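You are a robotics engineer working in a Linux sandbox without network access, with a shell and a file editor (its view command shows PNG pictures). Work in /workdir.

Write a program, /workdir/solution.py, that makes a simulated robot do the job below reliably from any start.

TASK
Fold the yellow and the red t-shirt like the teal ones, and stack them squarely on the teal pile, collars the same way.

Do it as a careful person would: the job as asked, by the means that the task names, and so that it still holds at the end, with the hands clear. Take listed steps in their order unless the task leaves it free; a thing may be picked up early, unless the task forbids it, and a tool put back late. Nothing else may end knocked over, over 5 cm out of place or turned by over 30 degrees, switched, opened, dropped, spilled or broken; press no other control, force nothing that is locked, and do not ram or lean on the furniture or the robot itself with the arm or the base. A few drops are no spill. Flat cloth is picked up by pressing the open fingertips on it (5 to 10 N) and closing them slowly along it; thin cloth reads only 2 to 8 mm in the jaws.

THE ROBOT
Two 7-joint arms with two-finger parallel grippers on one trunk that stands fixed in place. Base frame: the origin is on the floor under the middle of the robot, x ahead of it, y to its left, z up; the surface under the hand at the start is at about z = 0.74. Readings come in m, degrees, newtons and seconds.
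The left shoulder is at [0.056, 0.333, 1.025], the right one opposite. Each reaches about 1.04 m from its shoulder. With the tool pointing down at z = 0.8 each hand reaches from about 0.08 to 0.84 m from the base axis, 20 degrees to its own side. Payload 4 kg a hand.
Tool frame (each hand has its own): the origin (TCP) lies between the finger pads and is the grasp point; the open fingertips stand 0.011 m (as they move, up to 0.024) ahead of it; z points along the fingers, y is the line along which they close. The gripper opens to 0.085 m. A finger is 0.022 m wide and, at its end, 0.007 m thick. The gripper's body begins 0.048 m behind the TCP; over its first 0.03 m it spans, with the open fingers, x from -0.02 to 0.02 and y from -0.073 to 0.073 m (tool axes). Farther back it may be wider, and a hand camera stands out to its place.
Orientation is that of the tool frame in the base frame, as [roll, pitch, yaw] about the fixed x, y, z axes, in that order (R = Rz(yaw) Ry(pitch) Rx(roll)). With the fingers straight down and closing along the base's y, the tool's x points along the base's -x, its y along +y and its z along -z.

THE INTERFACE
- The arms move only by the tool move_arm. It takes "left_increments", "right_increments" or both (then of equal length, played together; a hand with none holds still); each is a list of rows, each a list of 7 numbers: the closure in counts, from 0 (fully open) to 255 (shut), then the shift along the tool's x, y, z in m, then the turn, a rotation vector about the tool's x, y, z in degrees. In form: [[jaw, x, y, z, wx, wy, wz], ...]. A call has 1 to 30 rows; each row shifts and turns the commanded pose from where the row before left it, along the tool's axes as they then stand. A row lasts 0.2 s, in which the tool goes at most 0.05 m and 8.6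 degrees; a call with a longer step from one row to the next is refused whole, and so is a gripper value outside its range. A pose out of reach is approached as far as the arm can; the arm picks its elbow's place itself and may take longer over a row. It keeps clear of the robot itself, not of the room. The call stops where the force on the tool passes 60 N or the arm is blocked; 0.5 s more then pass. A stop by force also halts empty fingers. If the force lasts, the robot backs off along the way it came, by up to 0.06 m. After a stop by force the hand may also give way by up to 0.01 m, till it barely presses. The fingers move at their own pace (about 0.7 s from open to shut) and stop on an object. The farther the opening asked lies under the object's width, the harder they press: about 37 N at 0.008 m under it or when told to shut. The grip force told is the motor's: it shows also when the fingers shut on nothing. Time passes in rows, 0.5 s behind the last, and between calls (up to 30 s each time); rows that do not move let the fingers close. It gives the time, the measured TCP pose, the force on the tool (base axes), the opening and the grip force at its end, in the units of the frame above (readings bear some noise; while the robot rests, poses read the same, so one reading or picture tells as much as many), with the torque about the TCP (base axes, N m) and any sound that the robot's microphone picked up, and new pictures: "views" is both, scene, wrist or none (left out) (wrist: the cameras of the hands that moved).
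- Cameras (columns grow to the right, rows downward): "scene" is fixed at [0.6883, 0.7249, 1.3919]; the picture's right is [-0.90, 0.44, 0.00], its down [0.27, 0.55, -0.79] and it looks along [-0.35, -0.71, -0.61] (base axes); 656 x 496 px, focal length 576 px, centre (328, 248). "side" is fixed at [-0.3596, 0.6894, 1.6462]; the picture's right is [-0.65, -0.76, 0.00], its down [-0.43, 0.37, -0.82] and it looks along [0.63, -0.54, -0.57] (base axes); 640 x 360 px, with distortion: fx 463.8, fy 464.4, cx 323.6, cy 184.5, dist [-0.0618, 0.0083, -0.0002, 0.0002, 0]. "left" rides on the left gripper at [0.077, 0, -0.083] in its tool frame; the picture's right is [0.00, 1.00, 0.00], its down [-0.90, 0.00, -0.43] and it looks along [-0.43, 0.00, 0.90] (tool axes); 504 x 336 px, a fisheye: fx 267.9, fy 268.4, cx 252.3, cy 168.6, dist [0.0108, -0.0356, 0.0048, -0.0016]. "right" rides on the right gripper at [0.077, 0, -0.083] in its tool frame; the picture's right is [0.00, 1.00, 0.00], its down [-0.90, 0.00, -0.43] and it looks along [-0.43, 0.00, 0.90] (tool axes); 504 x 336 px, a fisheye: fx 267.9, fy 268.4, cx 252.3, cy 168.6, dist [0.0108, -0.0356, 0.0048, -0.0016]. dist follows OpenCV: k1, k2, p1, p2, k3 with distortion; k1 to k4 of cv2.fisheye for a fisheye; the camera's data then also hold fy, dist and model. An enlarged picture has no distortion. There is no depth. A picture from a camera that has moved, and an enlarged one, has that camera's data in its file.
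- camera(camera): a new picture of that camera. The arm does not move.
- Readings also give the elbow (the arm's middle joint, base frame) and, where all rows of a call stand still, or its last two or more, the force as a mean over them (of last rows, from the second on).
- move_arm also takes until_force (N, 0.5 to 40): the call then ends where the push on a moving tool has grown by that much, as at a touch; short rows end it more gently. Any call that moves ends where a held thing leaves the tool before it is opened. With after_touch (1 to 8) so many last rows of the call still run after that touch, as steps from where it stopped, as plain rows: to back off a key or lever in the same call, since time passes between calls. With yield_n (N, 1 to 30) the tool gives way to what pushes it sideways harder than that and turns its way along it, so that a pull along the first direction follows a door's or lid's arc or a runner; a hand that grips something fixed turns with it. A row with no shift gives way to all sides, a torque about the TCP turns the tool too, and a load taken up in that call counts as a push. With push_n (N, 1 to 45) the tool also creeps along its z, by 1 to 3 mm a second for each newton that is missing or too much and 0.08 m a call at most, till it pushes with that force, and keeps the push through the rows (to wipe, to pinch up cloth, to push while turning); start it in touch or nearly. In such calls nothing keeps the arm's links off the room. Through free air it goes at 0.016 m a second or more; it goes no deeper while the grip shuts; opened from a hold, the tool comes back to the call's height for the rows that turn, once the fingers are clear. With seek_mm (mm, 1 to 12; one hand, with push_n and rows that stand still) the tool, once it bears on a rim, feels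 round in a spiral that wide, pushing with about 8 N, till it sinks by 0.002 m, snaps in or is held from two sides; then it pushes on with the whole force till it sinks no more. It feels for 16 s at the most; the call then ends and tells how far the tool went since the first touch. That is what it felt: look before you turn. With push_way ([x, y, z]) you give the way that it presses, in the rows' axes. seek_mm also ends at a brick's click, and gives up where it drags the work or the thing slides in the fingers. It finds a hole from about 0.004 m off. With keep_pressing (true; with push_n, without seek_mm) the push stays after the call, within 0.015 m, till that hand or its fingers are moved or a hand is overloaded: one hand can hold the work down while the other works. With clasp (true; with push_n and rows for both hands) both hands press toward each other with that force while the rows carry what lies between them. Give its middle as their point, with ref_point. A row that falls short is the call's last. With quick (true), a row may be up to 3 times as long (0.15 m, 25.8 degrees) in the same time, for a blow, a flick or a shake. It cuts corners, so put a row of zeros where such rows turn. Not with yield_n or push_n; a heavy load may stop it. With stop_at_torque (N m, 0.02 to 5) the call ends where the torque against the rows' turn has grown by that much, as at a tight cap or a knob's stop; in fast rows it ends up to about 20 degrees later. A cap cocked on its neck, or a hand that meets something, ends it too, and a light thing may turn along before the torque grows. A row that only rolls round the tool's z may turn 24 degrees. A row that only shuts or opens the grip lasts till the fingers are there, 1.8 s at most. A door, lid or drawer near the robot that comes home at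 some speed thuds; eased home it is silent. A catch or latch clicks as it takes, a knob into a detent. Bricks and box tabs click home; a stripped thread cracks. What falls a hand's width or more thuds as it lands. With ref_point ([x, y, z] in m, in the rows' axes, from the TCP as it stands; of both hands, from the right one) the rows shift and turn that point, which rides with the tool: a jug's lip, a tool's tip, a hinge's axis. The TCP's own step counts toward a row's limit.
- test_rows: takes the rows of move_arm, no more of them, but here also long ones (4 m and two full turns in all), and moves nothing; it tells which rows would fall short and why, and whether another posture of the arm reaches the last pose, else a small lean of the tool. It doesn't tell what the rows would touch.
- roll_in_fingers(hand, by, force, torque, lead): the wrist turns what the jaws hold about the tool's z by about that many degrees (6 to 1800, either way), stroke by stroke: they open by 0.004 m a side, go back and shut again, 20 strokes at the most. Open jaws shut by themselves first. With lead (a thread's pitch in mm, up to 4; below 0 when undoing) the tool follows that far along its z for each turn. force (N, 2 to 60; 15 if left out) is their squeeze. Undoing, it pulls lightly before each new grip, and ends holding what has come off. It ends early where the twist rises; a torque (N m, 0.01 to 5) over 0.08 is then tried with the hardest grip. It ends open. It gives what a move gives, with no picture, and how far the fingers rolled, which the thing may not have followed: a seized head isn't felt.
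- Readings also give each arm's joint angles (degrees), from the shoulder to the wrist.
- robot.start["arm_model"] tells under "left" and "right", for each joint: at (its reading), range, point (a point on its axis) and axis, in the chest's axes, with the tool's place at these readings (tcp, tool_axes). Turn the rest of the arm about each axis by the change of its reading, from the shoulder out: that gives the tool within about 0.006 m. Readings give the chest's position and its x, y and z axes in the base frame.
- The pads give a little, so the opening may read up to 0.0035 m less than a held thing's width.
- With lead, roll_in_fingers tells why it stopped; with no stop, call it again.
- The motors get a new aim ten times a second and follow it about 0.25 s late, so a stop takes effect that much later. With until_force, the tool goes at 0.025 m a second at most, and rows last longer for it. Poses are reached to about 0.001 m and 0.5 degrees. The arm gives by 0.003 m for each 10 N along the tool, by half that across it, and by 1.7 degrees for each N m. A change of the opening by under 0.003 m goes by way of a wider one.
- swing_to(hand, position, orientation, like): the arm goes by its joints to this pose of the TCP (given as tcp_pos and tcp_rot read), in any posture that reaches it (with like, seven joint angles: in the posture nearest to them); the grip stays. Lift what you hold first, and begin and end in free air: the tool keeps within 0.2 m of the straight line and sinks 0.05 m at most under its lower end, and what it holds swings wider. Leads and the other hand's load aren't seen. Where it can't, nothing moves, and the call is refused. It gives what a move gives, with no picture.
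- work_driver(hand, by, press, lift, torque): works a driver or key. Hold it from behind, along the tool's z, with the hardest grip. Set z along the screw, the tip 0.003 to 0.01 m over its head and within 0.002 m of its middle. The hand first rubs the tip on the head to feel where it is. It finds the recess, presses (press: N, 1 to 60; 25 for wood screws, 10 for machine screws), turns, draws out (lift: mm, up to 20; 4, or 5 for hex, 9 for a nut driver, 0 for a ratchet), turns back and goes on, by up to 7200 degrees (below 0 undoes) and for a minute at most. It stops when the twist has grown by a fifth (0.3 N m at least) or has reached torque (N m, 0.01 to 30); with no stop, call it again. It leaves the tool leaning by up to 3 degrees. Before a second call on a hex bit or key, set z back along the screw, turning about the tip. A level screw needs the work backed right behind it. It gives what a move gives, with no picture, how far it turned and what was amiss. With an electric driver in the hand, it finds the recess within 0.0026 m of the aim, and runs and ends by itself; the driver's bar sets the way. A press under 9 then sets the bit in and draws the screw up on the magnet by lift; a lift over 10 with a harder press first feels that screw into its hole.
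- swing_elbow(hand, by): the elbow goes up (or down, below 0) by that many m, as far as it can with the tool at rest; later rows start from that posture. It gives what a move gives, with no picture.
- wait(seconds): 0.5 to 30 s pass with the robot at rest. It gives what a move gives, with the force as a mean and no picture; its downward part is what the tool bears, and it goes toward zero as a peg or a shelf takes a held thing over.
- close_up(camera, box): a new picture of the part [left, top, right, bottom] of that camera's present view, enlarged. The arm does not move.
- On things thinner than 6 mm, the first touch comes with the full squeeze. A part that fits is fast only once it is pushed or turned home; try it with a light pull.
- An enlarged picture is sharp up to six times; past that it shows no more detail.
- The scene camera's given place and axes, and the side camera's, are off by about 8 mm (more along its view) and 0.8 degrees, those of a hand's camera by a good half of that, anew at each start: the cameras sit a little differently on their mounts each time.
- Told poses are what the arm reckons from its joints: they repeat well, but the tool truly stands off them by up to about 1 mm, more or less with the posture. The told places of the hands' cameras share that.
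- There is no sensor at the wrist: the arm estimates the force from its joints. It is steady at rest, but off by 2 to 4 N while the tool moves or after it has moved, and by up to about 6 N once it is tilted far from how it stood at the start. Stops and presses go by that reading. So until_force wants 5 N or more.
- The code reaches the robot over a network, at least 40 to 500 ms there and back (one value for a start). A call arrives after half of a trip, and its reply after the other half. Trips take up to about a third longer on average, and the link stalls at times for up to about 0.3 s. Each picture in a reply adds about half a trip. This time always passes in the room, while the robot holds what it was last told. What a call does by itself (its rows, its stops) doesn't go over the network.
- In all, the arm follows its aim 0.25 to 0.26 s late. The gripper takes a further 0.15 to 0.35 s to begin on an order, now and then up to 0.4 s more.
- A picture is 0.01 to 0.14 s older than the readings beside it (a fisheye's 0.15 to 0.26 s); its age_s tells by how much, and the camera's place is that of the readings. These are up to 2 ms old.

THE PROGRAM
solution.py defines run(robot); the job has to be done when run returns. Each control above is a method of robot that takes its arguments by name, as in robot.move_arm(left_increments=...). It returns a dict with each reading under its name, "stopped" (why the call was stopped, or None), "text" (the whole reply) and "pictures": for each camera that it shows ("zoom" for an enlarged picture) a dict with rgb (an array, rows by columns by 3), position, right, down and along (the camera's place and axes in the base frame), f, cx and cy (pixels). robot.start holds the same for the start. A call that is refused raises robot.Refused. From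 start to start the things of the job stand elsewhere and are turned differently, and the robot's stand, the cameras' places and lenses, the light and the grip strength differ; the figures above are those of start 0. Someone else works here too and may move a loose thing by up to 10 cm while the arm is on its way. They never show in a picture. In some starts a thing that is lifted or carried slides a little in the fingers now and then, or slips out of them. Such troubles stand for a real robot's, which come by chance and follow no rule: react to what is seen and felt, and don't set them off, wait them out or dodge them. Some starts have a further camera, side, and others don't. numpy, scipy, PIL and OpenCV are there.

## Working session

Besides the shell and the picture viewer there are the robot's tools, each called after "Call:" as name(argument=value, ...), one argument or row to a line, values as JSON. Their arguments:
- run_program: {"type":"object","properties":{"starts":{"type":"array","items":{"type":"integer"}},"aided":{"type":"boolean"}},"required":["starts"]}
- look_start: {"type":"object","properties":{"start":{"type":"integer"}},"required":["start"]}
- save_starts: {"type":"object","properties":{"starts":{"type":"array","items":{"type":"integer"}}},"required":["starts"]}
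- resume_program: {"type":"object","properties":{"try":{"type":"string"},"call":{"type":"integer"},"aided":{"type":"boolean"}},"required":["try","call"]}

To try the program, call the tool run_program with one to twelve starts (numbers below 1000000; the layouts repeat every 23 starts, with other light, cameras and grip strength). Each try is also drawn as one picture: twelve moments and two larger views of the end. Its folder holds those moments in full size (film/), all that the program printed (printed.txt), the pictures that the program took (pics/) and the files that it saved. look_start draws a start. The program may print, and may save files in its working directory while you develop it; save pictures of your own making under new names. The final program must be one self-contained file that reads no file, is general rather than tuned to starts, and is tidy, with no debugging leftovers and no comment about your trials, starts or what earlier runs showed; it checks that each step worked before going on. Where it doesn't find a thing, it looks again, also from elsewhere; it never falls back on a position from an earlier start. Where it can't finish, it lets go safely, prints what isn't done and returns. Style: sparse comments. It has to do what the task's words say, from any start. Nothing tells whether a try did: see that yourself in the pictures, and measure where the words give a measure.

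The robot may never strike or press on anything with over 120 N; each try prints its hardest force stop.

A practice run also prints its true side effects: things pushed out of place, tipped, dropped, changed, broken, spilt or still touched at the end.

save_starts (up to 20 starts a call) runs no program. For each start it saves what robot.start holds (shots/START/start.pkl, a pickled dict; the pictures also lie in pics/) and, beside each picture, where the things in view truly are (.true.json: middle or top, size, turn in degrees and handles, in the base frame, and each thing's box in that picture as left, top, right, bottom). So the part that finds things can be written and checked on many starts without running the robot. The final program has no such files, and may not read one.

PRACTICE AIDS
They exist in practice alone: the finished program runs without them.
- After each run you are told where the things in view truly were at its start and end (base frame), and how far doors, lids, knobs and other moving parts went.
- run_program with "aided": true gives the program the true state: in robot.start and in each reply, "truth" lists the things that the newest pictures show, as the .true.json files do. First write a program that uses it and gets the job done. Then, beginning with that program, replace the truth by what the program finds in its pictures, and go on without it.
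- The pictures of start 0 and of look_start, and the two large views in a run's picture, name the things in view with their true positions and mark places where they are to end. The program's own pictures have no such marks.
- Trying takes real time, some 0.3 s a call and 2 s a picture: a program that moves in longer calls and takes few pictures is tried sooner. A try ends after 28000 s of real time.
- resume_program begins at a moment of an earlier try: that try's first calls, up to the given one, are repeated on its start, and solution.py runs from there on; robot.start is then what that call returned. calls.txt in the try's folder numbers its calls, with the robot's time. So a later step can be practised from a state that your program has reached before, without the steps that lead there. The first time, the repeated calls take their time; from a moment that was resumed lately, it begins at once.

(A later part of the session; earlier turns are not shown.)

```bash
cd /workdir && wc -l src/*.py && cat src/d_job.py | sed -n 1,420p
```

```text
  253 src/a_arms.py
  181 src/b_eyes.py
  171 src/c_shapes.py
  515 src/d_job.py
   50 src/dev.py
 1170 total
# The fingertips' way as they drape a hanging packet on the pile: ahead of its middle, above its top.
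DRAPE = np.array([(0.137, 0.27), (0.137, 0.218), (0.107, 0.193), (0.035, 0.122), (-0.031, 0.055), (-0.056, 0.02)])
# A folded shirt is thinner at the collar than at the fold.
DRAPE_PER_SHIRT = np.c_[np.full(6, -0.007), (0.028, 0.009, 0.009, 0.014, 0.022, 0.024)]


class Job:
    def __init__(self, robot):
        self.arms = Arms(robot)
        DEV.arms = self.arms  # DEV
        self.eyes = Eyes(robot, self.arms)
        self.near = self.front = self.centre = None
        self.pile = self.pile_home = self.length = self.width = self.bounds = None
        self.teal_height = 0.04
        self.stacked = []
        self.amiss = dict.fromkeys(COLOURS, "it is not folded")

    @property
    def top(self):
        return self.teal_height + 0.022 * len(self.stacked)

    @property
    def edge_height(self):
        """The height at which the top shirt is widest."""
        return self.teal_height + (-0.012, 0.008, 0.024)[len(self.stacked)]

    def survey(self):
        """Finds the pile and a free place to work at, and feels the heights of both."""
        arms, eyes = self.arms, self.eyes
        for forward in (0.47, 0.38):
            if arms.swing({h: way((forward, 0.33 * SIDE[h]), 0.33, 0, (0, 0)) for h in HANDS}):
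                break
        teal = eyes.search("teal")
        outer = max((eyes.search(colour) for colour in COLOURS), key=lambda heap: heap.high[1])
        eyes.calibrate(LEFT, outer.colour, outer.centre)
        eyes.calibrate(RIGHT, "teal", teal.centre)
        self.pile = Box(eyes.look("teal", teal.low, teal.high, height=self.edge_height))
        DEV.show("pile", self.pile.patch, centre=self.pile.centre, size=np.array([self.pile.length, self.pile.width]))  # DEV
        self.length, self.width = self.pile.length, self.pile.width
        self.bounds = Frame(self.pile.centre, self.pile.angle).bounds(self.pile.patch)
        DEV.say("bounds", self.bounds)  # DEV
        self.near = self.pile.patch.low[0] - 0.01
        self.front = max(self.near + 0.03, 0.3)
        arms.table += self.feel((self.near + 0.15, self.pile.patch.high[1] + 0.18))
        self.teal_height = self.feel(self.pile.centre)
        self.bring_pile_within_reach()
        self.centre = eyes.middle = np.array(
            [self.near + 0.22, max(min(0, outer.high[1] - 0.27), self.pile.patch.high[1] + 0.33)])
        DEV.say("survey", arms.table, self.teal_height, self.centre)  # DEV

    def find_pile(self, shift=0):
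        last = self.pile
        low, high = last.patch.low + [0, shift], last.patch.high + [0, shift]
        seen = Box(self.eyes.look(("teal", *self.stacked), low, high, height=self.edge_height), last.angle)
        if not self.stacked or np.linalg.norm(seen.centre - last.centre) > 0.02 or abs(seen.angle - last.angle) > 8:
            self.pile = seen
        DEV.show("pile", seen.patch, centre=seen.centre, angle=seen.angle, size=np.array([seen.length, seen.width]))  # DEV

    def push_pile(self, goal_y):
        """Slides the pile sideways by its lowest shirt."""
        for _ in range(3):
            pile, shift = self.pile, goal_y - self.pile.centre[1]
            if abs(shift) < 0.02:
                return
            ahead = np.array([0, np.sign(shift)])
            edge = pile.centre - (self.width / 2 + 0.015) * ahead
            self.arms.travel({RIGHT: way(edge - 0.03 * ahead, 0.17, pile.angle + 90, (0, -25 * (shift < 0)), OPEN)})
            self.arms.move({RIGHT: way(height=0.04)}, {RIGHT: way(height=0.005), "rows": 2})
            for share in (0.25, 0.5, 0.75, 1):
                self.arms.move({RIGHT: way(edge + [0, share * shift]), "rows": 8})
                DEV.snap(self.eyes.robot, "push", self.arms.at(RIGHT) + 0.05 * ahead, 0.78, 0.14)  # DEV
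                DEV.say("push", self.arms.at(RIGHT), self.arms.state["right_contact_force"], [(t["centre"], t.get("tilt")) for t in DEV.truth.values()])  # DEV
            self.arms.move({RIGHT: way(edge + [0, shift] - 0.04 * ahead), "rows": 5}, {RIGHT: way(height=0.17)})
            DEV.snap(self.eyes.robot, "push", self.arms.at(RIGHT) + 0.05 * ahead, 0.78, 0.14)  # DEV
            DEV.say("pushed", [(t["centre"], t.get("tilt")) for t in DEV.truth.values()])  # DEV
            self.find_pile(shift)
        raise Mishap("the pile does not slide")

    def bring_pile_within_reach(self):
        shoulder = self.arms.shoulder[LEFT][:2]
        if np.linalg.norm(self.pile.centre - shoulder) > 0.935:
            if self.pile_home is None:
                self.pile_home = self.pile.centre[1]
            self.push_pile(shoulder[1] - np.sqrt(0.88 ** 2 - (self.pile.centre - shoulder)[0] ** 2))

    def put_pile_back(self):
        if self.pile_home is not None:
            self.push_pile(self.pile_home)
            if self.stacked and self.faults(self.topmost(), 1.3):
                self.amiss.setdefault(self.stacked[-1], "it shifted as the pile slid back")

    def touch(self, hand, spot, start, heading, gap):
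        """Lowers the fingertips from a given height until they press."""
        self.arms.travel({hand: way(spot, max(start + 0.06, 0.14), heading, (0, 0), gap)})
        self.arms.move({hand: way(height=start)})
        self.arms.move({hand: way(height=-0.03), "rows": min(int(start / 0.005) + 6, 30)}, until_force=7)
        return self.arms.way[hand][2]

    def feel(self, spot):
        height = self.touch(RIGHT, spot, 0.09, 0, 0)
        self.arms.move({RIGHT: way(height=0.15)})
        return height

    def look(self, colour, around=None):
        if around is None:
            return self.eyes.look(colour, (self.front - 0.04, self.centre[1]), self.centre)
        return self.eyes.look(colour, around - 0.11, around + 0.11, height=0.012)

    def stance(self, grips, turn=0, advance=0):
        middle = np.mean([edge for edge, _ in grips.values()], axis=0)
        stance = {}
        for hand, (edge, inward) in grips.items():
            span = 2 * distance((edge, middle))
            away = unit(edge - middle) * (span < 0.3)
            stance[hand] = (self.arms.heading_for(hand, edge, edge + advance * inward, inward, turn, away),
                            -away * np.interp(span, (0.14, 0.22), (10, 0)))
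        return stance

    def clearance(self, points):
        """How near these points come to the pile."""
        offsets = Frame(self.pile.centre, self.pile.angle).local(np.array(points))
        return (abs(offsets) - [self.length / 2, self.width / 2]).max(axis=1).min()

    def pinch(self, grips, stance, bite=0.03, floor=0, least=0.0018):
        """One finger presses on the cloth while the other sweeps its edge against it."""
        arms, gap = self.arms, bite + 0.018
        if self.clearance([edge for edge, _ in grips.values()]) < 0.04:
            raise Mishap("the cloth lies too near the pile")
        arms.travel({h: way(edge + inward * (bite - gap / 2), 0.1, *stance[h], gap)
                     for h, (edge, inward) in grips.items()})
        # A stretched arm is softer and has to aim lower.
        press = {h: np.interp(np.linalg.norm(arms.at(h) - arms.shoulder[h][:2]), (0.5, 0.75), (0, 0.002)) for h in grips}
        loose = dict(grips)
        for deeper in (0, 0.012):
            if deeper:
                arms.move(*({h: way(edge + inward * (reach - gap / 2), height, gap=gap)
                             for h, (edge, inward) in loose.items()} | {"rows": 2}
                            for reach, height in ((bite, 0.004), (bite, 0.03), (bite + deeper, 0.03))))
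            shut = {h: way(edge + inward * (bite + deeper - 0.002), gap=0) for h, (edge, inward) in loose.items()}
            arms.move(*({h: way(height=floor + height - press[h]) for h in loose} for height in (0.025, 0, 0)),
                      {**shut, "rows": 6}, {"rows": 2})
            DEV.say("pinch", *[arms.state[h + "_gripper_width"] * 1000 for h in loose])  # DEV
            loose = {h: grip for h, grip in loose.items() if not arms.holds(h, least)}
            if not loose:
                break
        self.check_hold(grips)

    def check_hold(self, hands):
        if not all(map(self.arms.holds, hands)):
            raise Mishap("the cloth is not in the fingers")

    def lay_down(self, place):
        """Lays down what still hangs from the hands, drawing it out from side to side."""
        arms = self.arms
        low = [h for h in HANDS if arms.way[h][6] > 0 or not arms.holds(h) or arms.way[h][2] < 0.17]
        if low:
            arms.move({**{h: way(gap=max(arms.way[h][6], 0.04)) for h in low}, "rows": 3},
                      {h: way(height=max(arms.way[h][2], 0.2)) for h in low})
        if not low:
            shift = place - (arms.at(LEFT) + arms.at(RIGHT)) / 2
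            arms.move({h: way(height=0.42) for h in HANDS}, {h: way(arms.at(h) + shift) for h in HANDS},
                      {h: way(height=0.08) for h in HANDS}, {**{h: way(gap=0.04) for h in HANDS}, "rows": 3},
                      {h: way(height=0.2) for h in HANDS})
        elif len(low) == 1:
            hand, other = HANDS if RIGHT in low else HANDS[::-1]
            sideways = np.array([0, SIDE[hand]])
            arms.move({hand: way(height=0.4), other: way(arms.at(other) - 0.1 * sideways, 0.4)},
                      {hand: way(height=0.55), other: way((0.45, self.centre[1] - 0.5 * SIDE[hand]), 0.3, 0, (0, 0))})
            arms.move({hand: way(place - 0.15 * sideways, 0.5, 0, (0, 0))},
                      {hand: way(place + [0, 0.04] + 0.18 * sideways, 0.01)},
                      {hand: way(gap=0.04), "rows": 3}, {hand: way(height=0.15)})

    def let_go(self):
        try:
            self.lay_down(self.centre)
        except Mishap:
            for hand in HANDS:
                for step in (way(gap=0.05), way(height=max(self.arms.way[hand][2], 0.2))):
                    with contextlib.suppress(Mishap):
                        self.arms.move({hand: step, "rows": 3})

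    def shove(self, start, goal, turn):
        """Slides and turns cloth under the open fingertips."""
        arms = self.arms
        hand = min(HANDS, key=lambda h: max(np.linalg.norm(p - arms.shoulder[h][:2]) for p in (start, goal)))
        heading = bearing(start - arms.shoulder[hand][:2]) - turn / 3
        height = self.touch(hand, start, 0.05, heading, OPEN)
        aside = [{hand: way((start[0], goal[1]))}] if abs(goal[1] - start[1]) > 0.2 else []
        DEV.say("shove at", height)  # DEV
        arms.move({hand: way(height=np.clip(0.008, height - 0.009, height - 0.001))}, *aside,
                  {hand: way(goal, heading=heading + turn), "rows": 3}, {"rows": 1}, {hand: way(height=0.13)})

    def take_off(self, patch, place):
        """Picks a shirt off the pile by its top layer."""
        inner = patch.points[::7][patch.depth(patch.points[::7]) > 0.025]
        spot = max(inner, key=lambda point: self.clearance([point]), default=patch.centre)
        if self.clearance([spot]) < 0.06:
            spot = patch.points[np.argmax(patch.depth(patch.points))]
        DEV.show("takeoff", patch, [(spot, (0, 0))])  # DEV
        self.touch(RIGHT, spot, self.top + 0.05, 0, 0.04)
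        self.arms.move({RIGHT: way(gap=0), "rows": 6}, {"rows": 2})
        DEV.say("takeoff", self.arms.state["right_gripper_width"])  # DEV
        self.check_hold([RIGHT])
        self.arms.move({RIGHT: way(height=0.3), "rows": 10})
        self.lay_down(place)

    @staticmethod
    def share_out(grips):
        """Gives the grip that is farther left or ahead to the left hand."""
        first, second = grips
        leftward = toward(76 + 0.65 * bearing(first[0] + second[0]))
        return dict(zip(HANDS, sorted((first, second), key=lambda grip: -grip[0] @ leftward)))

    def lay(self, patch, grips, flip=False, depth=None):
        """Lifts the cloth by two points and draws it out over the table; depth is how far it will hang."""
        arms, grips = self.arms, self.share_out(grips)
        DEV.show("side" if depth else "lay", patch, grips.values(), flip=flip)  # DEV
        between = grips[LEFT][0] - grips[RIGHT][0]
        outward = ((patch.centre - grips[LEFT][0]) @ across(between) > 0) != flip
        line = toward(90 if depth or outward else 102)
        travel = across(line) * (-1 if outward else 1)
        if depth:
            end, hang = np.array([self.front + (depth if outward else 0.02), self.centre[1]]), depth + 0.03
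        else:
            end, hang = self.centre + ([0.26, 0] if outward else [-0.14, -0.06]), 0.46
        turn = wrap(bearing(line) - bearing(between))
        stance = self.stance(grips, turn)
        self.pinch(grips, stance, 0.03 if depth else 0.035)

        def both(span, back, height, gap=KEEP):
            return {h: way(end - back * travel + SIDE[h] * span / 2 * line, height, stance[h][0] + turn,
                           -SIDE[h] * line * np.linalg.norm(stance[h][1]), gap) for h in HANDS}

        span = np.linalg.norm(arms.at(LEFT) - arms.at(RIGHT))
        arms.move({h: way(height=0.09) for h in HANDS}, both(span - 0.015, 0.75 * hang, hang))
        arms.move(both(0.58, 0.75 * hang, hang), until_force=5)
        span = np.linalg.norm(arms.at(LEFT) - arms.at(RIGHT)) - 0.008
        self.check_hold(HANDS)
        end[1] = max(end[1], self.pile.patch.high[1] + 0.12 + span / 2)
        DEV.say("span", span)  # DEV
        arms.move(both(span, hang + 0.01, hang), both(span, 0.035, 0.04), both(span, 0, 0.008))
        self.check_hold(HANDS)
        arms.move({**both(span, 0, 0.008, 0.035), "rows": 2}, {"rows": 1}, both(span, -0.035, 0.02), both(span, -0.04, 0.11))
        return [end + SIDE[h] * span / 2 * line for h in HANDS]

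    def lay_by_side(self, shirt, sign, flip):
        hem = shirt.hem_corner(sign)[0] + 0.016
        outward = np.clip(shirt.edge(sign, 0.35) - 0.16, 0.022, 0.036)
        edges = (hem, sign * shirt.edge(sign, hem)), shirt.shoulder(sign) + [-0.018, sign * outward]
        grips = [(shirt.place(edge), -sign * shirt.side) for edge in edges]
        return self.lay(shirt.patch, grips, flip, SHOULDER[1] + SLEEVE_TIP[1])

    def lay_by_shoulders(self, shirt):
        """Hanging from its shoulders, a twisted body falls straight."""
        offsets = shirt.collar() + np.array([-0.125, 0.125])
        shoulders = shirt.place(np.c_[np.maximum(shirt.end(1, offsets), 0.36), offsets])
        return self.lay(shirt.patch, map(shirt.patch.grip, shoulders))

    def open_further(self, patch, held, change_sides):
        if held:
            corners = patch.far_corners(*held)
            neighbours, span = list(zip(held, corners)), distance(held)
            if span > 0.43:
                # Held by opposite corners, the cloth lies doubled; two neighbouring ones open it.
                corners = max(neighbours, key=lambda pair: abs((pair[1] - pair[0])[0]))
            elif span > 0.33 and change_sides:
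                corners = min(neighbours, key=lambda pair: abs(distance(pair) - 2 * HEM_CORNER[1]))
            if distance(corners) > 0.15:
                return self.lay(patch, map(patch.grip, corners))
        ends = patch.diameter()
        askew = wrap(90 - bearing(ends[0] - ends[1]), 180)
        if abs(askew) > 50 or distance((patch.centre, self.centre)) > 0.1:
            return self.shove(patch.centre, self.centre, askew)
        return self.lay(patch, map(patch.grip, ends))

    def spread(self, colour):
        """Lays the shirt face down and crosswise; returns it with the side whose sleeve lies flat."""
        held, by_side, flipped, stuck, misfit, unopened = None, False, False, False, 0, 0
        for attempt in range(36):
            self.check_time()
            patch = self.look(colour)
            shirt, face_up = Shirt(patch), patch.shows_print()
            DEV.say("fit", shirt.angle, shirt.cover, shirt.spill, *[x for g in (1, -1) for x in (shirt.side_support(g), shirt.sleeve_tip(g))])  # DEV
            sides = [sign for sign in (1, -1) if shirt.side_is_open(sign)]
            last_misfit, misfit = misfit, 0
            if by_side and shirt.cover > 0.8 and shirt.spill < 0.04:
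                free = -int(np.sign(shirt.local(held[0])[1]))
                sides, misfit = [free], shirt.misfit(free)
                DEV.say("misfit", misfit * 1000, "loop", shirt.tuck(-free), "up", face_up, "collar", free * shirt.collar())  # DEV
                flat = misfit < np.interp(attempt, (10, 30), (0.0078, 0.01))
                # A sleeve that is tucked far under would stick out of the fold.
                folds_in = shirt.tuck(-free) > (0.15 if flipped else np.interp(attempt, (12, 30), (0.171, 0.16)))
                if flat and folds_in and not face_up:
                    return Shirt(patch, shirt, [-free]), free
            try:
                by_side, flipped, unopened = False, face_up, 0 if sides or not held else unopened + 1
                if self.clearance(patch.outline) < -0.01 or self.clearance([patch.centre]) < 0.09:
                    held = self.take_off(patch, self.centre)
                elif stuck or self.clearance(patch.outline) < 0.04:
                    held = self.shove(patch.centre, self.centre + [0, 0.04], 35 * stuck)
                elif misfit > 0.016 or min(misfit, last_misfit) > 0.009:
                    held = self.lay_by_shoulders(shirt)
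                elif sides:
                    held = self.lay_by_side(shirt, max(sides, key=lambda sign: shirt.side_support(sign).sum()), flipped)
                    by_side = True
                else:
                    held = self.open_further(patch, held, unopened > 1)
                stuck = False
            except Mishap as mishap:
                DEV.say("MISHAP", mishap)  # DEV
                held, stuck = None, not all(self.arms.way[h][2] > 0.17 and self.arms.way[h][6] == 0 for h in HANDS)
                self.let_go()
        raise Mishap("it does not come to lie flat")

    def fold(self, grips, bite=0.03, drift=0):
        """Carries edges over in an arc. A grip is an edge, its way in, its distance to the fold and its landing height."""
        arms, grips = self.arms, self.share_out(grips)
        edges = {h: grip[:2] for h, grip in grips.items()}
        stance = self.stance(edges, advance=sum(grip[2] for grip in grips.values()))
        self.pinch(edges, stance, bite)
        arc, wipe, lift = [{}, {}, {}, {}], {}, {}
        for hand, (edge, inward, flap, landing) in grips.items():
            start, goal = arms.at(hand), edge + (2 * flap - 0.012) * inward - drift
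            stretch = distance((start, goal))
            slant = np.interp(goal[0] + 0.2 * inward[0], (0.12, 0.28), (5, 35))
            for step, share, rise, lean in zip(arc, (0.16, 0.5, 0.83, 1), (0.26, 0.39, 0.26, 0), (0, 0.43, 0.86, 1)):
                step[hand] = way(start + share * (goal - start), max(0.014 + rise * stretch, landing),
                                 lean=stance[hand][1] - lean * slant * inward)
            wipe[hand], lift[hand] = way(goal + 0.035 * inward, landing + 0.012), way(goal + 0.045 * inward, 0.12)
        arms.move(*arc)
        self.check_hold(HANDS)
        arms.move({**{h: way(gap=0.03) for h in grips}, "rows": 2}, {"rows": 2}, wipe, lift)

    def fold_side(self, cloth, sign, sleeve, lines, landing):
        """Folds a side in by the hem and the sleeve, along a line given by its distance at these two."""
        hem = cloth.end(-1, sign * (cloth.edge(sign, 0.03) - 0.02)).clip(-0.015, 0.015) + 0.017
        points = (hem, sign * cloth.edge(sign, hem)), sleeve
        grips = [(cloth.place(point), -sign * cloth.side, abs(point[1]) - line, height)
                 for point, line, height in zip(points, lines, (0.014, landing))]
        DEV.show("fold", cloth.patch, [g[:2] for g in grips], [cloth.place(np.c_[[0, 0.4], sign * np.array(lines)])], flaps=np.array([g[2] for g in grips]), lines_=np.array(lines), collar=cloth.collar(), sign=sign, frame=np.append(cloth.origin, cloth.angle))  # DEV
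        self.fold(grips)
        box = Box(self.look(cloth.colour), cloth.angle)
        DEV.say("folded", box.width, box.length, box.overhang, "collar", box.collar(), *[box.edge(g, np.arange(0.02, 0.39, 0.06)) - g * box.collar() for g in (sign, -sign)])  # DEV
        return box

    def fold_sides(self, shirt, sign):
        """The second sleeve was held and lies tucked under; it is taken doubled."""
        # The hem's flaps open a little in the air, so the strip tapers toward it.
        widths = self.width + np.array([-0.012, 0.012])
        neck = np.clip(shirt.collar(), -0.022, 0.022)
        box = self.fold_side(shirt, sign, shirt.sleeve_tip(sign), widths / 2 + [0, sign * neck + 0.006], 0.016)
        lengths = np.arange(0.04, 0.39, 0.02)
        lines = widths - np.polyval(np.polyfit(lengths, box.edge(sign, lengths), 1), (0.02, 0.36))
        centred = widths[1] / 2 - sign * box.local(shirt.place((COLLAR_TIP[0], neck)))[1]
        lines += np.clip((centred - lines[1]) / 2, -0.006, 0.004)
        box = self.fold_side(box, -sign, (0.355, -sign * box.edge(-sign, 0.355)), lines, 0.028)
        DEV.show("strip", box.patch)  # DEV
        if abs(box.width - self.width) > 0.02 or abs(box.collar()) > 0.02 or box.overhang > 0.025:
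            raise Mishap("the sides are folded askew")
        return box

    def turn(self, strip, goal, angle):
        """Swings the strip round under the open fingertips of both hands."""
        arms, turn = self.arms, wrap(angle - strip.angle)
        arm = {h: 0.14 * SIDE[h] * np.sign(strip.along[1]) for h in HANDS}
        heading = {h: arms.heading_for(h, strip.centre + arm[h] * strip.along, goal + arm[h] * toward(angle),
                                       strip.side, turn) for h in HANDS}

        def both(share, height):
            middle, along = strip.centre + share * (goal - strip.centre), toward(strip.angle + share * turn)
            return {h: way(middle + arm[h] * along, height, heading[h] + share * turn, (0, 0), OPEN) for h in HANDS}

        arms.travel(both(0, 0.12))
        arms.move(both(0, 0.035), {**both(0, 0.002), "rows": 3}, {"rows": 2})
        arms.move(*(both(share, 0.002) for share in np.linspace(0, 1, 15)[1:]), {"rows": 2}, both(1, 0.12))
        return Box(self.look(strip.colour, None), angle)

    def fold_in_half(self, strip):
        collar_side = np.sign(strip.along[1])
        y = np.clip(0.11 * collar_side, self.pile.patch.high[1] + 0.23, self.centre[1] + 0.085)
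        strip = self.turn(strip, np.array([max(0.525, self.near + 0.21), y]), self.pile.angle + 180 - 20 * collar_side)
        offsets = np.array([sign * (strip.edge(sign, 0.025) - 0.019) for sign in (1, -1)])
        hems = (strip.end(-1, offsets) + np.maximum(strip.end(-1, offsets), strip.end(-1, offsets / 4))) / 2
        grips = [(strip.place((hem, offset)), strip.along, (strip.length - hem - 0.013) / 2, 0.022)
                 for hem, offset in zip(hems, offsets)]
        DEV.show("turned", strip.patch, [g[:2] for g in grips], size=np.array([strip.length, strip.width, strip.overhang, strip.collar()]), angle=strip.angle)  # DEV
        if strip.length < 0.39 or abs(strip.width - self.width) > 0.03:
            raise Mishap("the strip did not turn as a whole")
        self.fold(grips, 0.036, -0.007 * collar_side * strip.side)
        return strip

    def find_packet(self, strip):
        packet = Box(self.look(strip.colour, strip.place((0.32, 0))), strip.angle)
        DEV.show("carry", packet.patch, size=np.array([packet.length, packet.width, packet.overhang]))  # DEV
        if abs(packet.length - self.length) > 0.03 or packet.width > self.width + 0.014 or packet.overhang > 0.02:
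            raise Mishap("the cross fold is askew")
        return packet

    def carry(self, packet, collar_end):
        """Lifts the packet by the corners of its cross fold and turns it over onto the pile."""
        arms, pile = self.arms, Frame(self.pile.centre, self.pile.angle)
        path = DRAPE + [0, self.teal_height] + len(self.stacked) * DRAPE_PER_SHIRT
        path[:, 0] -= 0.75 * np.clip(packet.local(collar_end)[0] - 0.208, -0.008, 0.008)
        offsets = {h: -SIDE[h] * (packet.edge(-SIDE[h], 0.025) - 0.022) for h in HANDS}
        tips = [np.append(pile.place((x, -offsets[LEFT])), arms.table + height) for x, height in path]
        slant = next((a for a in range(40, 60, 2) if not any(arms.strain(LEFT, tip, -a * pile.side) for tip in tips)), 60)
        leans = {LEFT: slant, RIGHT: -10}
        DEV.say("slant", slant)  # DEV
        self.pinch({h: (packet.place((packet.end(-1, offsets[h]), offsets[h])), packet.along) for h in HANDS},
                   {h: (wrap(packet.angle + 90), leans[h] * packet.side + 5 * packet.along) for h in HANDS},
                   0.038, 0.002, 0.005)
        deeper = {h: packet.local(arms.at(h))[0] - 0.037 for h in HANDS}

        def both(point, gap=KEEP):
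            lying = np.interp(point[1], path[[-1, 1], 1], (1, 0))
            return {h: way(pile.place((point[0] + lying * deeper[h], -offsets[h])),
                           point[1] * (1 - 0.01 * SIDE[h]) - (1 - lying) * deeper[h],
                           pile.angle - 90, gap=gap) for h in HANDS}

        over_pile = both(path[0])
```

```bash
cd /workdir && sed -n 420,515p src/d_job.py; cat src/a_arms.py
```

```text
        over_pile = both(path[0])
        for hand in HANDS:
            over_pile[hand][4:6] = -leans[hand] * pile.side
        arms.move({h: way(arms.at(h) + 0.055 * packet.along, 0.135) for h in HANDS},
                  {h: way(arms.at(h) + 0.13 * packet.along, *over_pile[h][2:4]) for h in HANDS}, over_pile, {"rows": 2})
        arms.raise_elbow(RIGHT)
        self.check_hold(HANDS)
        DEV.snap(self.eyes.robot, "hang", pile.place((0.11, 0)), arms.table + self.top + 0.13)  # DEV
        arms.move(*map(both, path[1:]))
        arms.move({**both(path[-1] + [-0.015, 0.002], 0.035), "rows": 3},
                  *map(both, path[-1] + [(-0.04, 0.004), (-0.04, 0.07), (0.055, 0.14)]))

    def pat(self, packet):
        for point in ((0.018, 0.028), (0.018, -0.028), (0.12, 0), (0.16, 0)):
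            self.touch(RIGHT, packet.place(point), self.top + 0.01, packet.angle, OPEN)
            self.arms.move({RIGHT: way(height=self.top + 0.07)})

    def topmost(self):
        patch = self.eyes.look(self.stacked[-1], self.pile.patch.low, self.pile.patch.high, height=self.edge_height)
        box, pile = Box(patch, self.pile.angle), self.pile  # DEV
        DEV.show("placed", patch, lines=[Frame(pile.centre, pile.angle).place(np.array([(-1, 1), (-1, -1), (1, -1), (1, 1)]) * [self.length / 2, self.width / 2])], size=np.array([box.length, box.width, box.overhang]), off=(Frame(pile.centre, pile.angle).bounds(patch) - self.bounds).ravel(), turn=box.angle - pile.angle, collar=box.collar_on_top()[0], pile=np.append(pile.centre, pile.angle))  # DEV
        return Box(patch, self.pile.angle)

    def faults(self, packet, slack):
        pile = Frame(self.pile.centre, self.pile.angle)
        misses = pile.bounds(packet.patch) - self.bounds
        whole = pile.bounds(packet.patch.view.find(("teal", *self.stacked))) - self.bounds
        collar, clearness = packet.collar_on_top()
        checks = {"its size is off": abs(misses[1] - misses[0]).max() > 0.022 * slack,
                  "its edges are off the pile's": max(abs(misses).max(), abs(whole).max() - 0.012) > 0.02 * slack,
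                  "it lies askew": abs(packet.angle - pile.angle) > 6 * slack,
                  "a part sticks out": packet.overhang > 0.014 * slack,
                  "its collar is out of place": max(abs(collar[1]), (packet.length - collar[0]) / 2) > 0.02 * slack,
                  "its collar does not show": clearness < 0.25 / slack or not packet.patch.shows_print()}
        return ", ".join(fault for fault, found in checks.items() if found)

    def check_pile(self):
        """Makes sure that the pile is where it is expected, and sets aside a shirt that was upset on it."""
        self.find_pile()
        if self.stacked:
            packet = self.topmost()
            if self.faults(packet, 1.5):
                DEV.say("UPSET", self.faults(packet, 1.5))  # DEV
                self.amiss[self.stacked.pop()] = "it was upset"
                self.take_off(packet.patch, self.pile.centre + [0.3, 0.08])
                self.find_pile()
        self.bring_pile_within_reach()

    def stack(self, colour, slack):
        if colour in self.stacked:
            self.stacked.remove(colour)
        strip = self.fold_in_half(self.fold_sides(*self.spread(colour)))
        self.check_pile()
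        self.carry(self.find_packet(strip), strip.place((strip.length, 0)))
        self.stacked.append(colour)
        packet = self.topmost()
        if not self.faults(packet, 1.3 * slack):
            self.pat(packet)
            packet = self.topmost()
        DEV.snap(self.eyes.robot, "end", self.pile.centre, self.arms.table + self.top, 0.16)  # DEV
        if self.faults(packet, slack):
            raise Mishap(self.faults(packet, slack))

    def check_time(self):
        if self.arms.state["time"] > TIME_LIMIT:
            raise Mishap("time is up")

    def work(self):
        """A shirt that does not come out neatly is shaken out and folded anew."""
        failures = dict.fromkeys(COLOURS, 0)
        while self.amiss and sum(failures.values()) < 12 and self.arms.state["time"] < TIME_LIMIT - 600:
            colour = next(iter(self.amiss))
            try:
                self.stack(colour, np.interp(failures[colour], (1, 4), (1, 1.25)))
                del self.amiss[colour]
            except Mishap as mishap:
                DEV.say("MISHAP!", mishap)  # DEV
                self.amiss[colour] = mishap
                failures[colour] += 1
                self.let_go()


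def run(robot):
    robot = DEV.wrap(robot)  # DEV
    job = Job(robot)
    try:
        job.survey()
        job.work()
        job.put_pile_back()
    except Mishap as mishap:
        print(f"The job is not finished: {mishap}.")
        job.let_go()
    except Exception:  # DEV
        DEV.say(traceback.format_exc())  # DEV
    for colour, trouble in job.amiss.items():
        print(f"The {colour} t-shirt is not neatly on the pile: {trouble}.")
"""Spreads out the yellow and the red t-shirt, folds them and stacks them on the teal pile."""
import contextlib
import itertools

import cv2
import numpy as np
from scipy import ndimage, optimize
from scipy.spatial.transform import Rotation

HANDS = LEFT, RIGHT = "left", "right"
SIDE = {LEFT: 1, RIGHT: -1}
COLOURS = "yellow", "red"
KEEP = np.nan
OPEN = 0.085
TIME_LIMIT = 6000
TIME_LIMIT = 2400  # DEV
UPPER_ARM, FOREARM, WRIST_TO_TCP, TCP_TO_TIP = 0.42, 0.314, 0.31, 0.024


class Mishap(Exception):
    """A step did not work; the job goes on from a new look."""


def unit(vector):
    return np.asarray(vector, float) / (np.linalg.norm(vector) + 1e-12)


def distance(pair):
    return np.linalg.norm(pair[1] - pair[0])


def toward(degrees):
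    return np.array([np.cos(np.radians(degrees)), np.sin(np.radians(degrees))])


def bearing(vector):
    return np.degrees(np.arctan2(vector[1], vector[0]))


def across(vector):
    return np.array([-vector[1], vector[0]])


def wrap(degrees, period=360):
    return (degrees + period / 2) % period - period / 2


def way(at=(KEEP, KEEP), height=KEEP, heading=KEEP, lean=(KEEP, KEEP), gap=KEEP):
    """A waypoint: the fingertips' place and height over the table, the side that the camera
    is on, how far and which way the fingers point off the vertical, and their opening."""
    return np.array([*at, height, heading, *lean, gap], float)


def tilt(lean):
    return Rotation.from_rotvec([lean[1], -lean[0], 0], degrees=True)


class Arms:
    """Turns waypoints into rows of move_arm."""

    def __init__(self, robot):
        self.robot = robot
        self.state = robot.start
        self.table = 0.74
        chest = np.array(self.state["chest position"])
        self.shoulder = {h: chest + robot.start["arm_model"][h]["point"][1] for h in HANDS}
        self.way = {h: way(heading=0, gap=OPEN) for h in HANDS}
        self.pose = {}
        for hand in HANDS:
            self.adopt_reading(hand)

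    def reading(self, hand):
        return (np.array(self.state[hand + "_tcp_pos"]),
                Rotation.from_euler("xyz", self.state[hand + "_tcp_rot"], degrees=True))

    def adopt_reading(self, hand):
        place, turn = self.reading(hand)
        along = turn.apply([0, 0, 1])
        lean = unit(along[:2]) * np.degrees(np.arccos(np.clip(-along[2], -1, 1)))
        heading, gap = self.way[hand][[3, 6]]
        heading += wrap(bearing((tilt(lean).inv() * turn).apply([1, 0, 0])) - heading)
        tip = place + self.tip_offset(turn, gap)
        self.way[hand] = way(tip[:2], tip[2] - self.table, heading, lean, gap)
        self.pose[hand] = place, turn

    @staticmethod
    def tip_offset(turn, gap):
        x, y, z = turn.as_matrix().T
        lowest_corner = 0.010 * abs(x[2]) + (gap / 2 + 0.005) * abs(y[2])
        return z * (TCP_TO_TIP - 0.013 * (gap / OPEN) ** 2.7) - [0, 0, lowest_corner]

    @staticmethod
    def elbow(wrist):
        """The elbow's place from the shoulder: up, and kept back from the other arm and the room."""
        reach, out = min(np.linalg.norm(wrist), 0.73), unit(wrist)
        foot = (UPPER_ARM ** 2 - FOREARM ** 2 + reach ** 2) / (2 * reach)
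        up = unit([0, 0, 1] - out * out[2])
        swivel = toward(np.clip(-100 * wrist[1], -15, 15)) @ [up, np.cross(up, out)]
        return out * foot + np.sqrt(UPPER_ARM ** 2 - foot ** 2) * swivel

    def posture(self, hand, place, turn):
        """The joint angles for a pose of the tool."""
        x, _, z = turn.as_matrix().T
        wrist = place - WRIST_TO_TCP * z - self.shoulder[hand]
        elbow = self.elbow(wrist)
        frame, angles = Rotation.identity(), []
        for link, neutral in ((elbow, bearing(wrist)), (wrist - elbow, 0), (z, 0)):
            local = frame.inv().apply(unit(link))
            roll, bend = bearing(local), np.degrees(np.arccos(local[2]))
            if abs(wrap(roll - neutral)) > 90:
                roll, bend = wrap(roll + 180), -bend
            frame = frame * Rotation.from_euler("ZY", [roll, bend], degrees=True)
            angles += [roll, bend]
        angles.append(bearing(frame.inv().apply(-x)))
        side = SIDE[hand]
        return np.multiply(angles, [-side, 1, side, 1, side, 1, side])

    def strain(self, hand, tip, lean):
        """1 where the arm is overstretched, -1 where it is cramped, else 0."""
        slant = np.radians(np.hypot(*lean))
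        along = np.append(unit(lean) * np.sin(slant), -np.cos(slant))
        wrist = tip - (WRIST_TO_TCP + TCP_TO_TIP) * along - self.shoulder[hand]
        if np.linalg.norm(wrist) > 0.723:
            return 1
        if np.linalg.norm(wrist) < 0.275 or np.hypot(*wrist[:2]) < 0.12:
            return -1
        return int(unit(wrist - self.elbow(wrist)) @ along < np.cos(np.radians(108)))

    def reachable_lean(self, hand, at, height, lean=(0, 0)):
        tip, lean = np.append(at, self.table + height), np.array(lean, float)
        outward = self.strain(hand, tip, lean) * unit(at - self.shoulder[hand][:2])
        for extra in np.arange(0, 90, 0.5):
            if not self.strain(hand, tip, lean + extra * outward):
                break
        return lean + extra * outward

    def tool_pose(self, hand, point):
        lean = self.reachable_lean(hand, point[:2], point[2], point[4:6])
        turn = tilt(lean) * Rotation.from_euler("xz", [180, point[3]], degrees=True)
        return point[:3] + [0, 0, self.table] - self.tip_offset(turn, point[6]), turn

    def rows_to(self, hand, goal, count):
        place, turn = self.pose[hand]
        rows = []
        for point in np.linspace(self.way[hand], goal, count + 1)[1:]:
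            new_place, new_turn = self.tool_pose(hand, point)
            rows.append([round(255 * (1 - point[6] / OPEN)), *turn.inv().apply(new_place - place),
                         *(turn.inv() * new_turn).as_rotvec(degrees=True)])
            place, turn = new_place, new_turn
        return np.array(rows, float)

    def completed(self, hand, point):
        return np.where(np.isnan(point), self.way[hand], point)

    def plan(self, step, hands, pace):
        goals = {h: self.completed(h, step.get(h, way())) for h in hands}
        count = max(step.get("rows", 1), *(int(abs(goals[h] - self.way[h])[3] / 30) for h in hands))
        while count < 120:
            rows = {h: self.rows_to(h, goals[h], count) for h in hands}
            both = np.vstack(list(rows.values()))
            excess = max(np.linalg.norm(both[:, 1:4], axis=1).max() / 0.048,
                         np.linalg.norm(both[:, 4:], axis=1).max() / 8.4) / pace
            if excess <= 1:
                ways = {h: np.linspace(self.way[h], goals[h], count + 1)[1:] for h in hands}
                for hand in hands:
                    self.way[hand], self.pose[hand] = goals[hand], self.tool_pose(hand, goals[hand])
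                return [{h: (rows[h][i].tolist(), ways[h][i]) for h in hands} for i in range(count)]
            count = max(count + 1, int(count * min(excess, 2)))
        raise Mishap("no way to the pose")

    def move(self, *steps, **options):
        """Each step maps hands to waypoints, and "rows" to the least number of rows to take."""
        hands = [h for h in HANDS if any(h in step for step in steps)]
        reached = dict(self.way)
        for hand in hands:
            if self.way[hand][2] > 0.1 and self.way[hand][6] > 0:
                self.pose[hand] = self.reading(hand)
        try:
            pace = 2.5 if options.get("quick") else 1
            rows = [row for step in steps for row in self.plan(step, hands, pace)]
            for first in range(0, len(rows), 30):
                call = rows[first:first + 30]
                increments = {h + "_increments": [row[h][0] for row in call] for h in hands}
                self.state = self.robot.move_arm(**increments, **options)
                for hand in hands:
                    reached[hand] = way(heading=call[len(call) // 2][hand][1][3], gap=call[-1][hand][1][6])
                if self.state["stopped"]:
                    raise Mishap(self.state["stopped"])
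            if any(np.linalg.norm(self.pose[h][0] - self.state[h + "_tcp_pos"]) > 0.02 for h in hands):
                raise Mishap("the arm fell short")
        except (Mishap, self.robot.Refused) as trouble:
            self.way = reached
            for hand in hands:
                self.adopt_reading(hand)
            if "until_force" not in options:
                raise Mishap(str(trouble)) from None

    def swing(self, goals):
        """Goes to waypoints by the joints, which also sets the elbows."""
        waiting = dict(goals)
        for hand in 2 * list(goals):
            if hand not in waiting:
                continue
            goal = np.append(goals[hand][:6], self.way[hand][6])
            place, turn = self.tool_pose(hand, goal)
            try:
                self.state = self.robot.swing_to(
                    hand=hand, position=place.tolist(), orientation=turn.as_euler("xyz", degrees=True).tolist(),
                    like=self.posture(hand, place, turn).tolist())
            except self.robot.Refused:
                continue
            self.way[hand] = goal
            self.adopt_reading(hand)
            if not self.state["stopped"]:
                self.way[hand] = goal
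                del waiting[hand]
        return not waiting

    def travel(self, goals):
        """Takes empty hands through free air; a hand without a goal stands aside."""
        for hand, other in (HANDS, HANDS[::-1]):
            if hand not in goals:
                aside = SIDE[hand] * max(0.33, SIDE[hand] * goals[other][1] + 0.38)
                goals = {hand: way((0.47, aside), 0.28, 0, (0, 0)), **goals}
        goals = {h: self.completed(h, goal) for h, goal in goals.items()}
        self.swing({h: goal for h, goal in goals.items()
                    if abs(self.posture(h, *self.tool_pose(h, goal)) - self.state[h + "_joint angles"]).max() > 15})
        self.move(goals)

    def raise_elbow(self, hand):
        try:
            self.state = self.robot.swing_elbow(hand=hand, by=0.2)
        except self.robot.Refused:
            pass

    def at(self, hand):
        return self.way[hand][:2].copy()

    def holds(self, hand, least=0.001):
        return self.state[hand + "_gripper_width"] > least

    def heading_for(self, hand, at, goal, closing, turn=0, away=(0, 0)):
        """Of the two headings that close the fingers along a line, the one that suits the wrist."""
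        first, last = (bearing(place - self.shoulder[hand][:2]) for place in (at, goal))
        nearest = first + wrap(bearing(closing) + 90 - first, 180)

        def cost(heading):
            twist = max(abs(heading - first), abs(heading + turn - last))
            return twist + 10 * max(twist - 125, 0) - 100 * toward(heading) @ away

        return min(nearest + np.array([-180, 0, 180]), key=cost)
```

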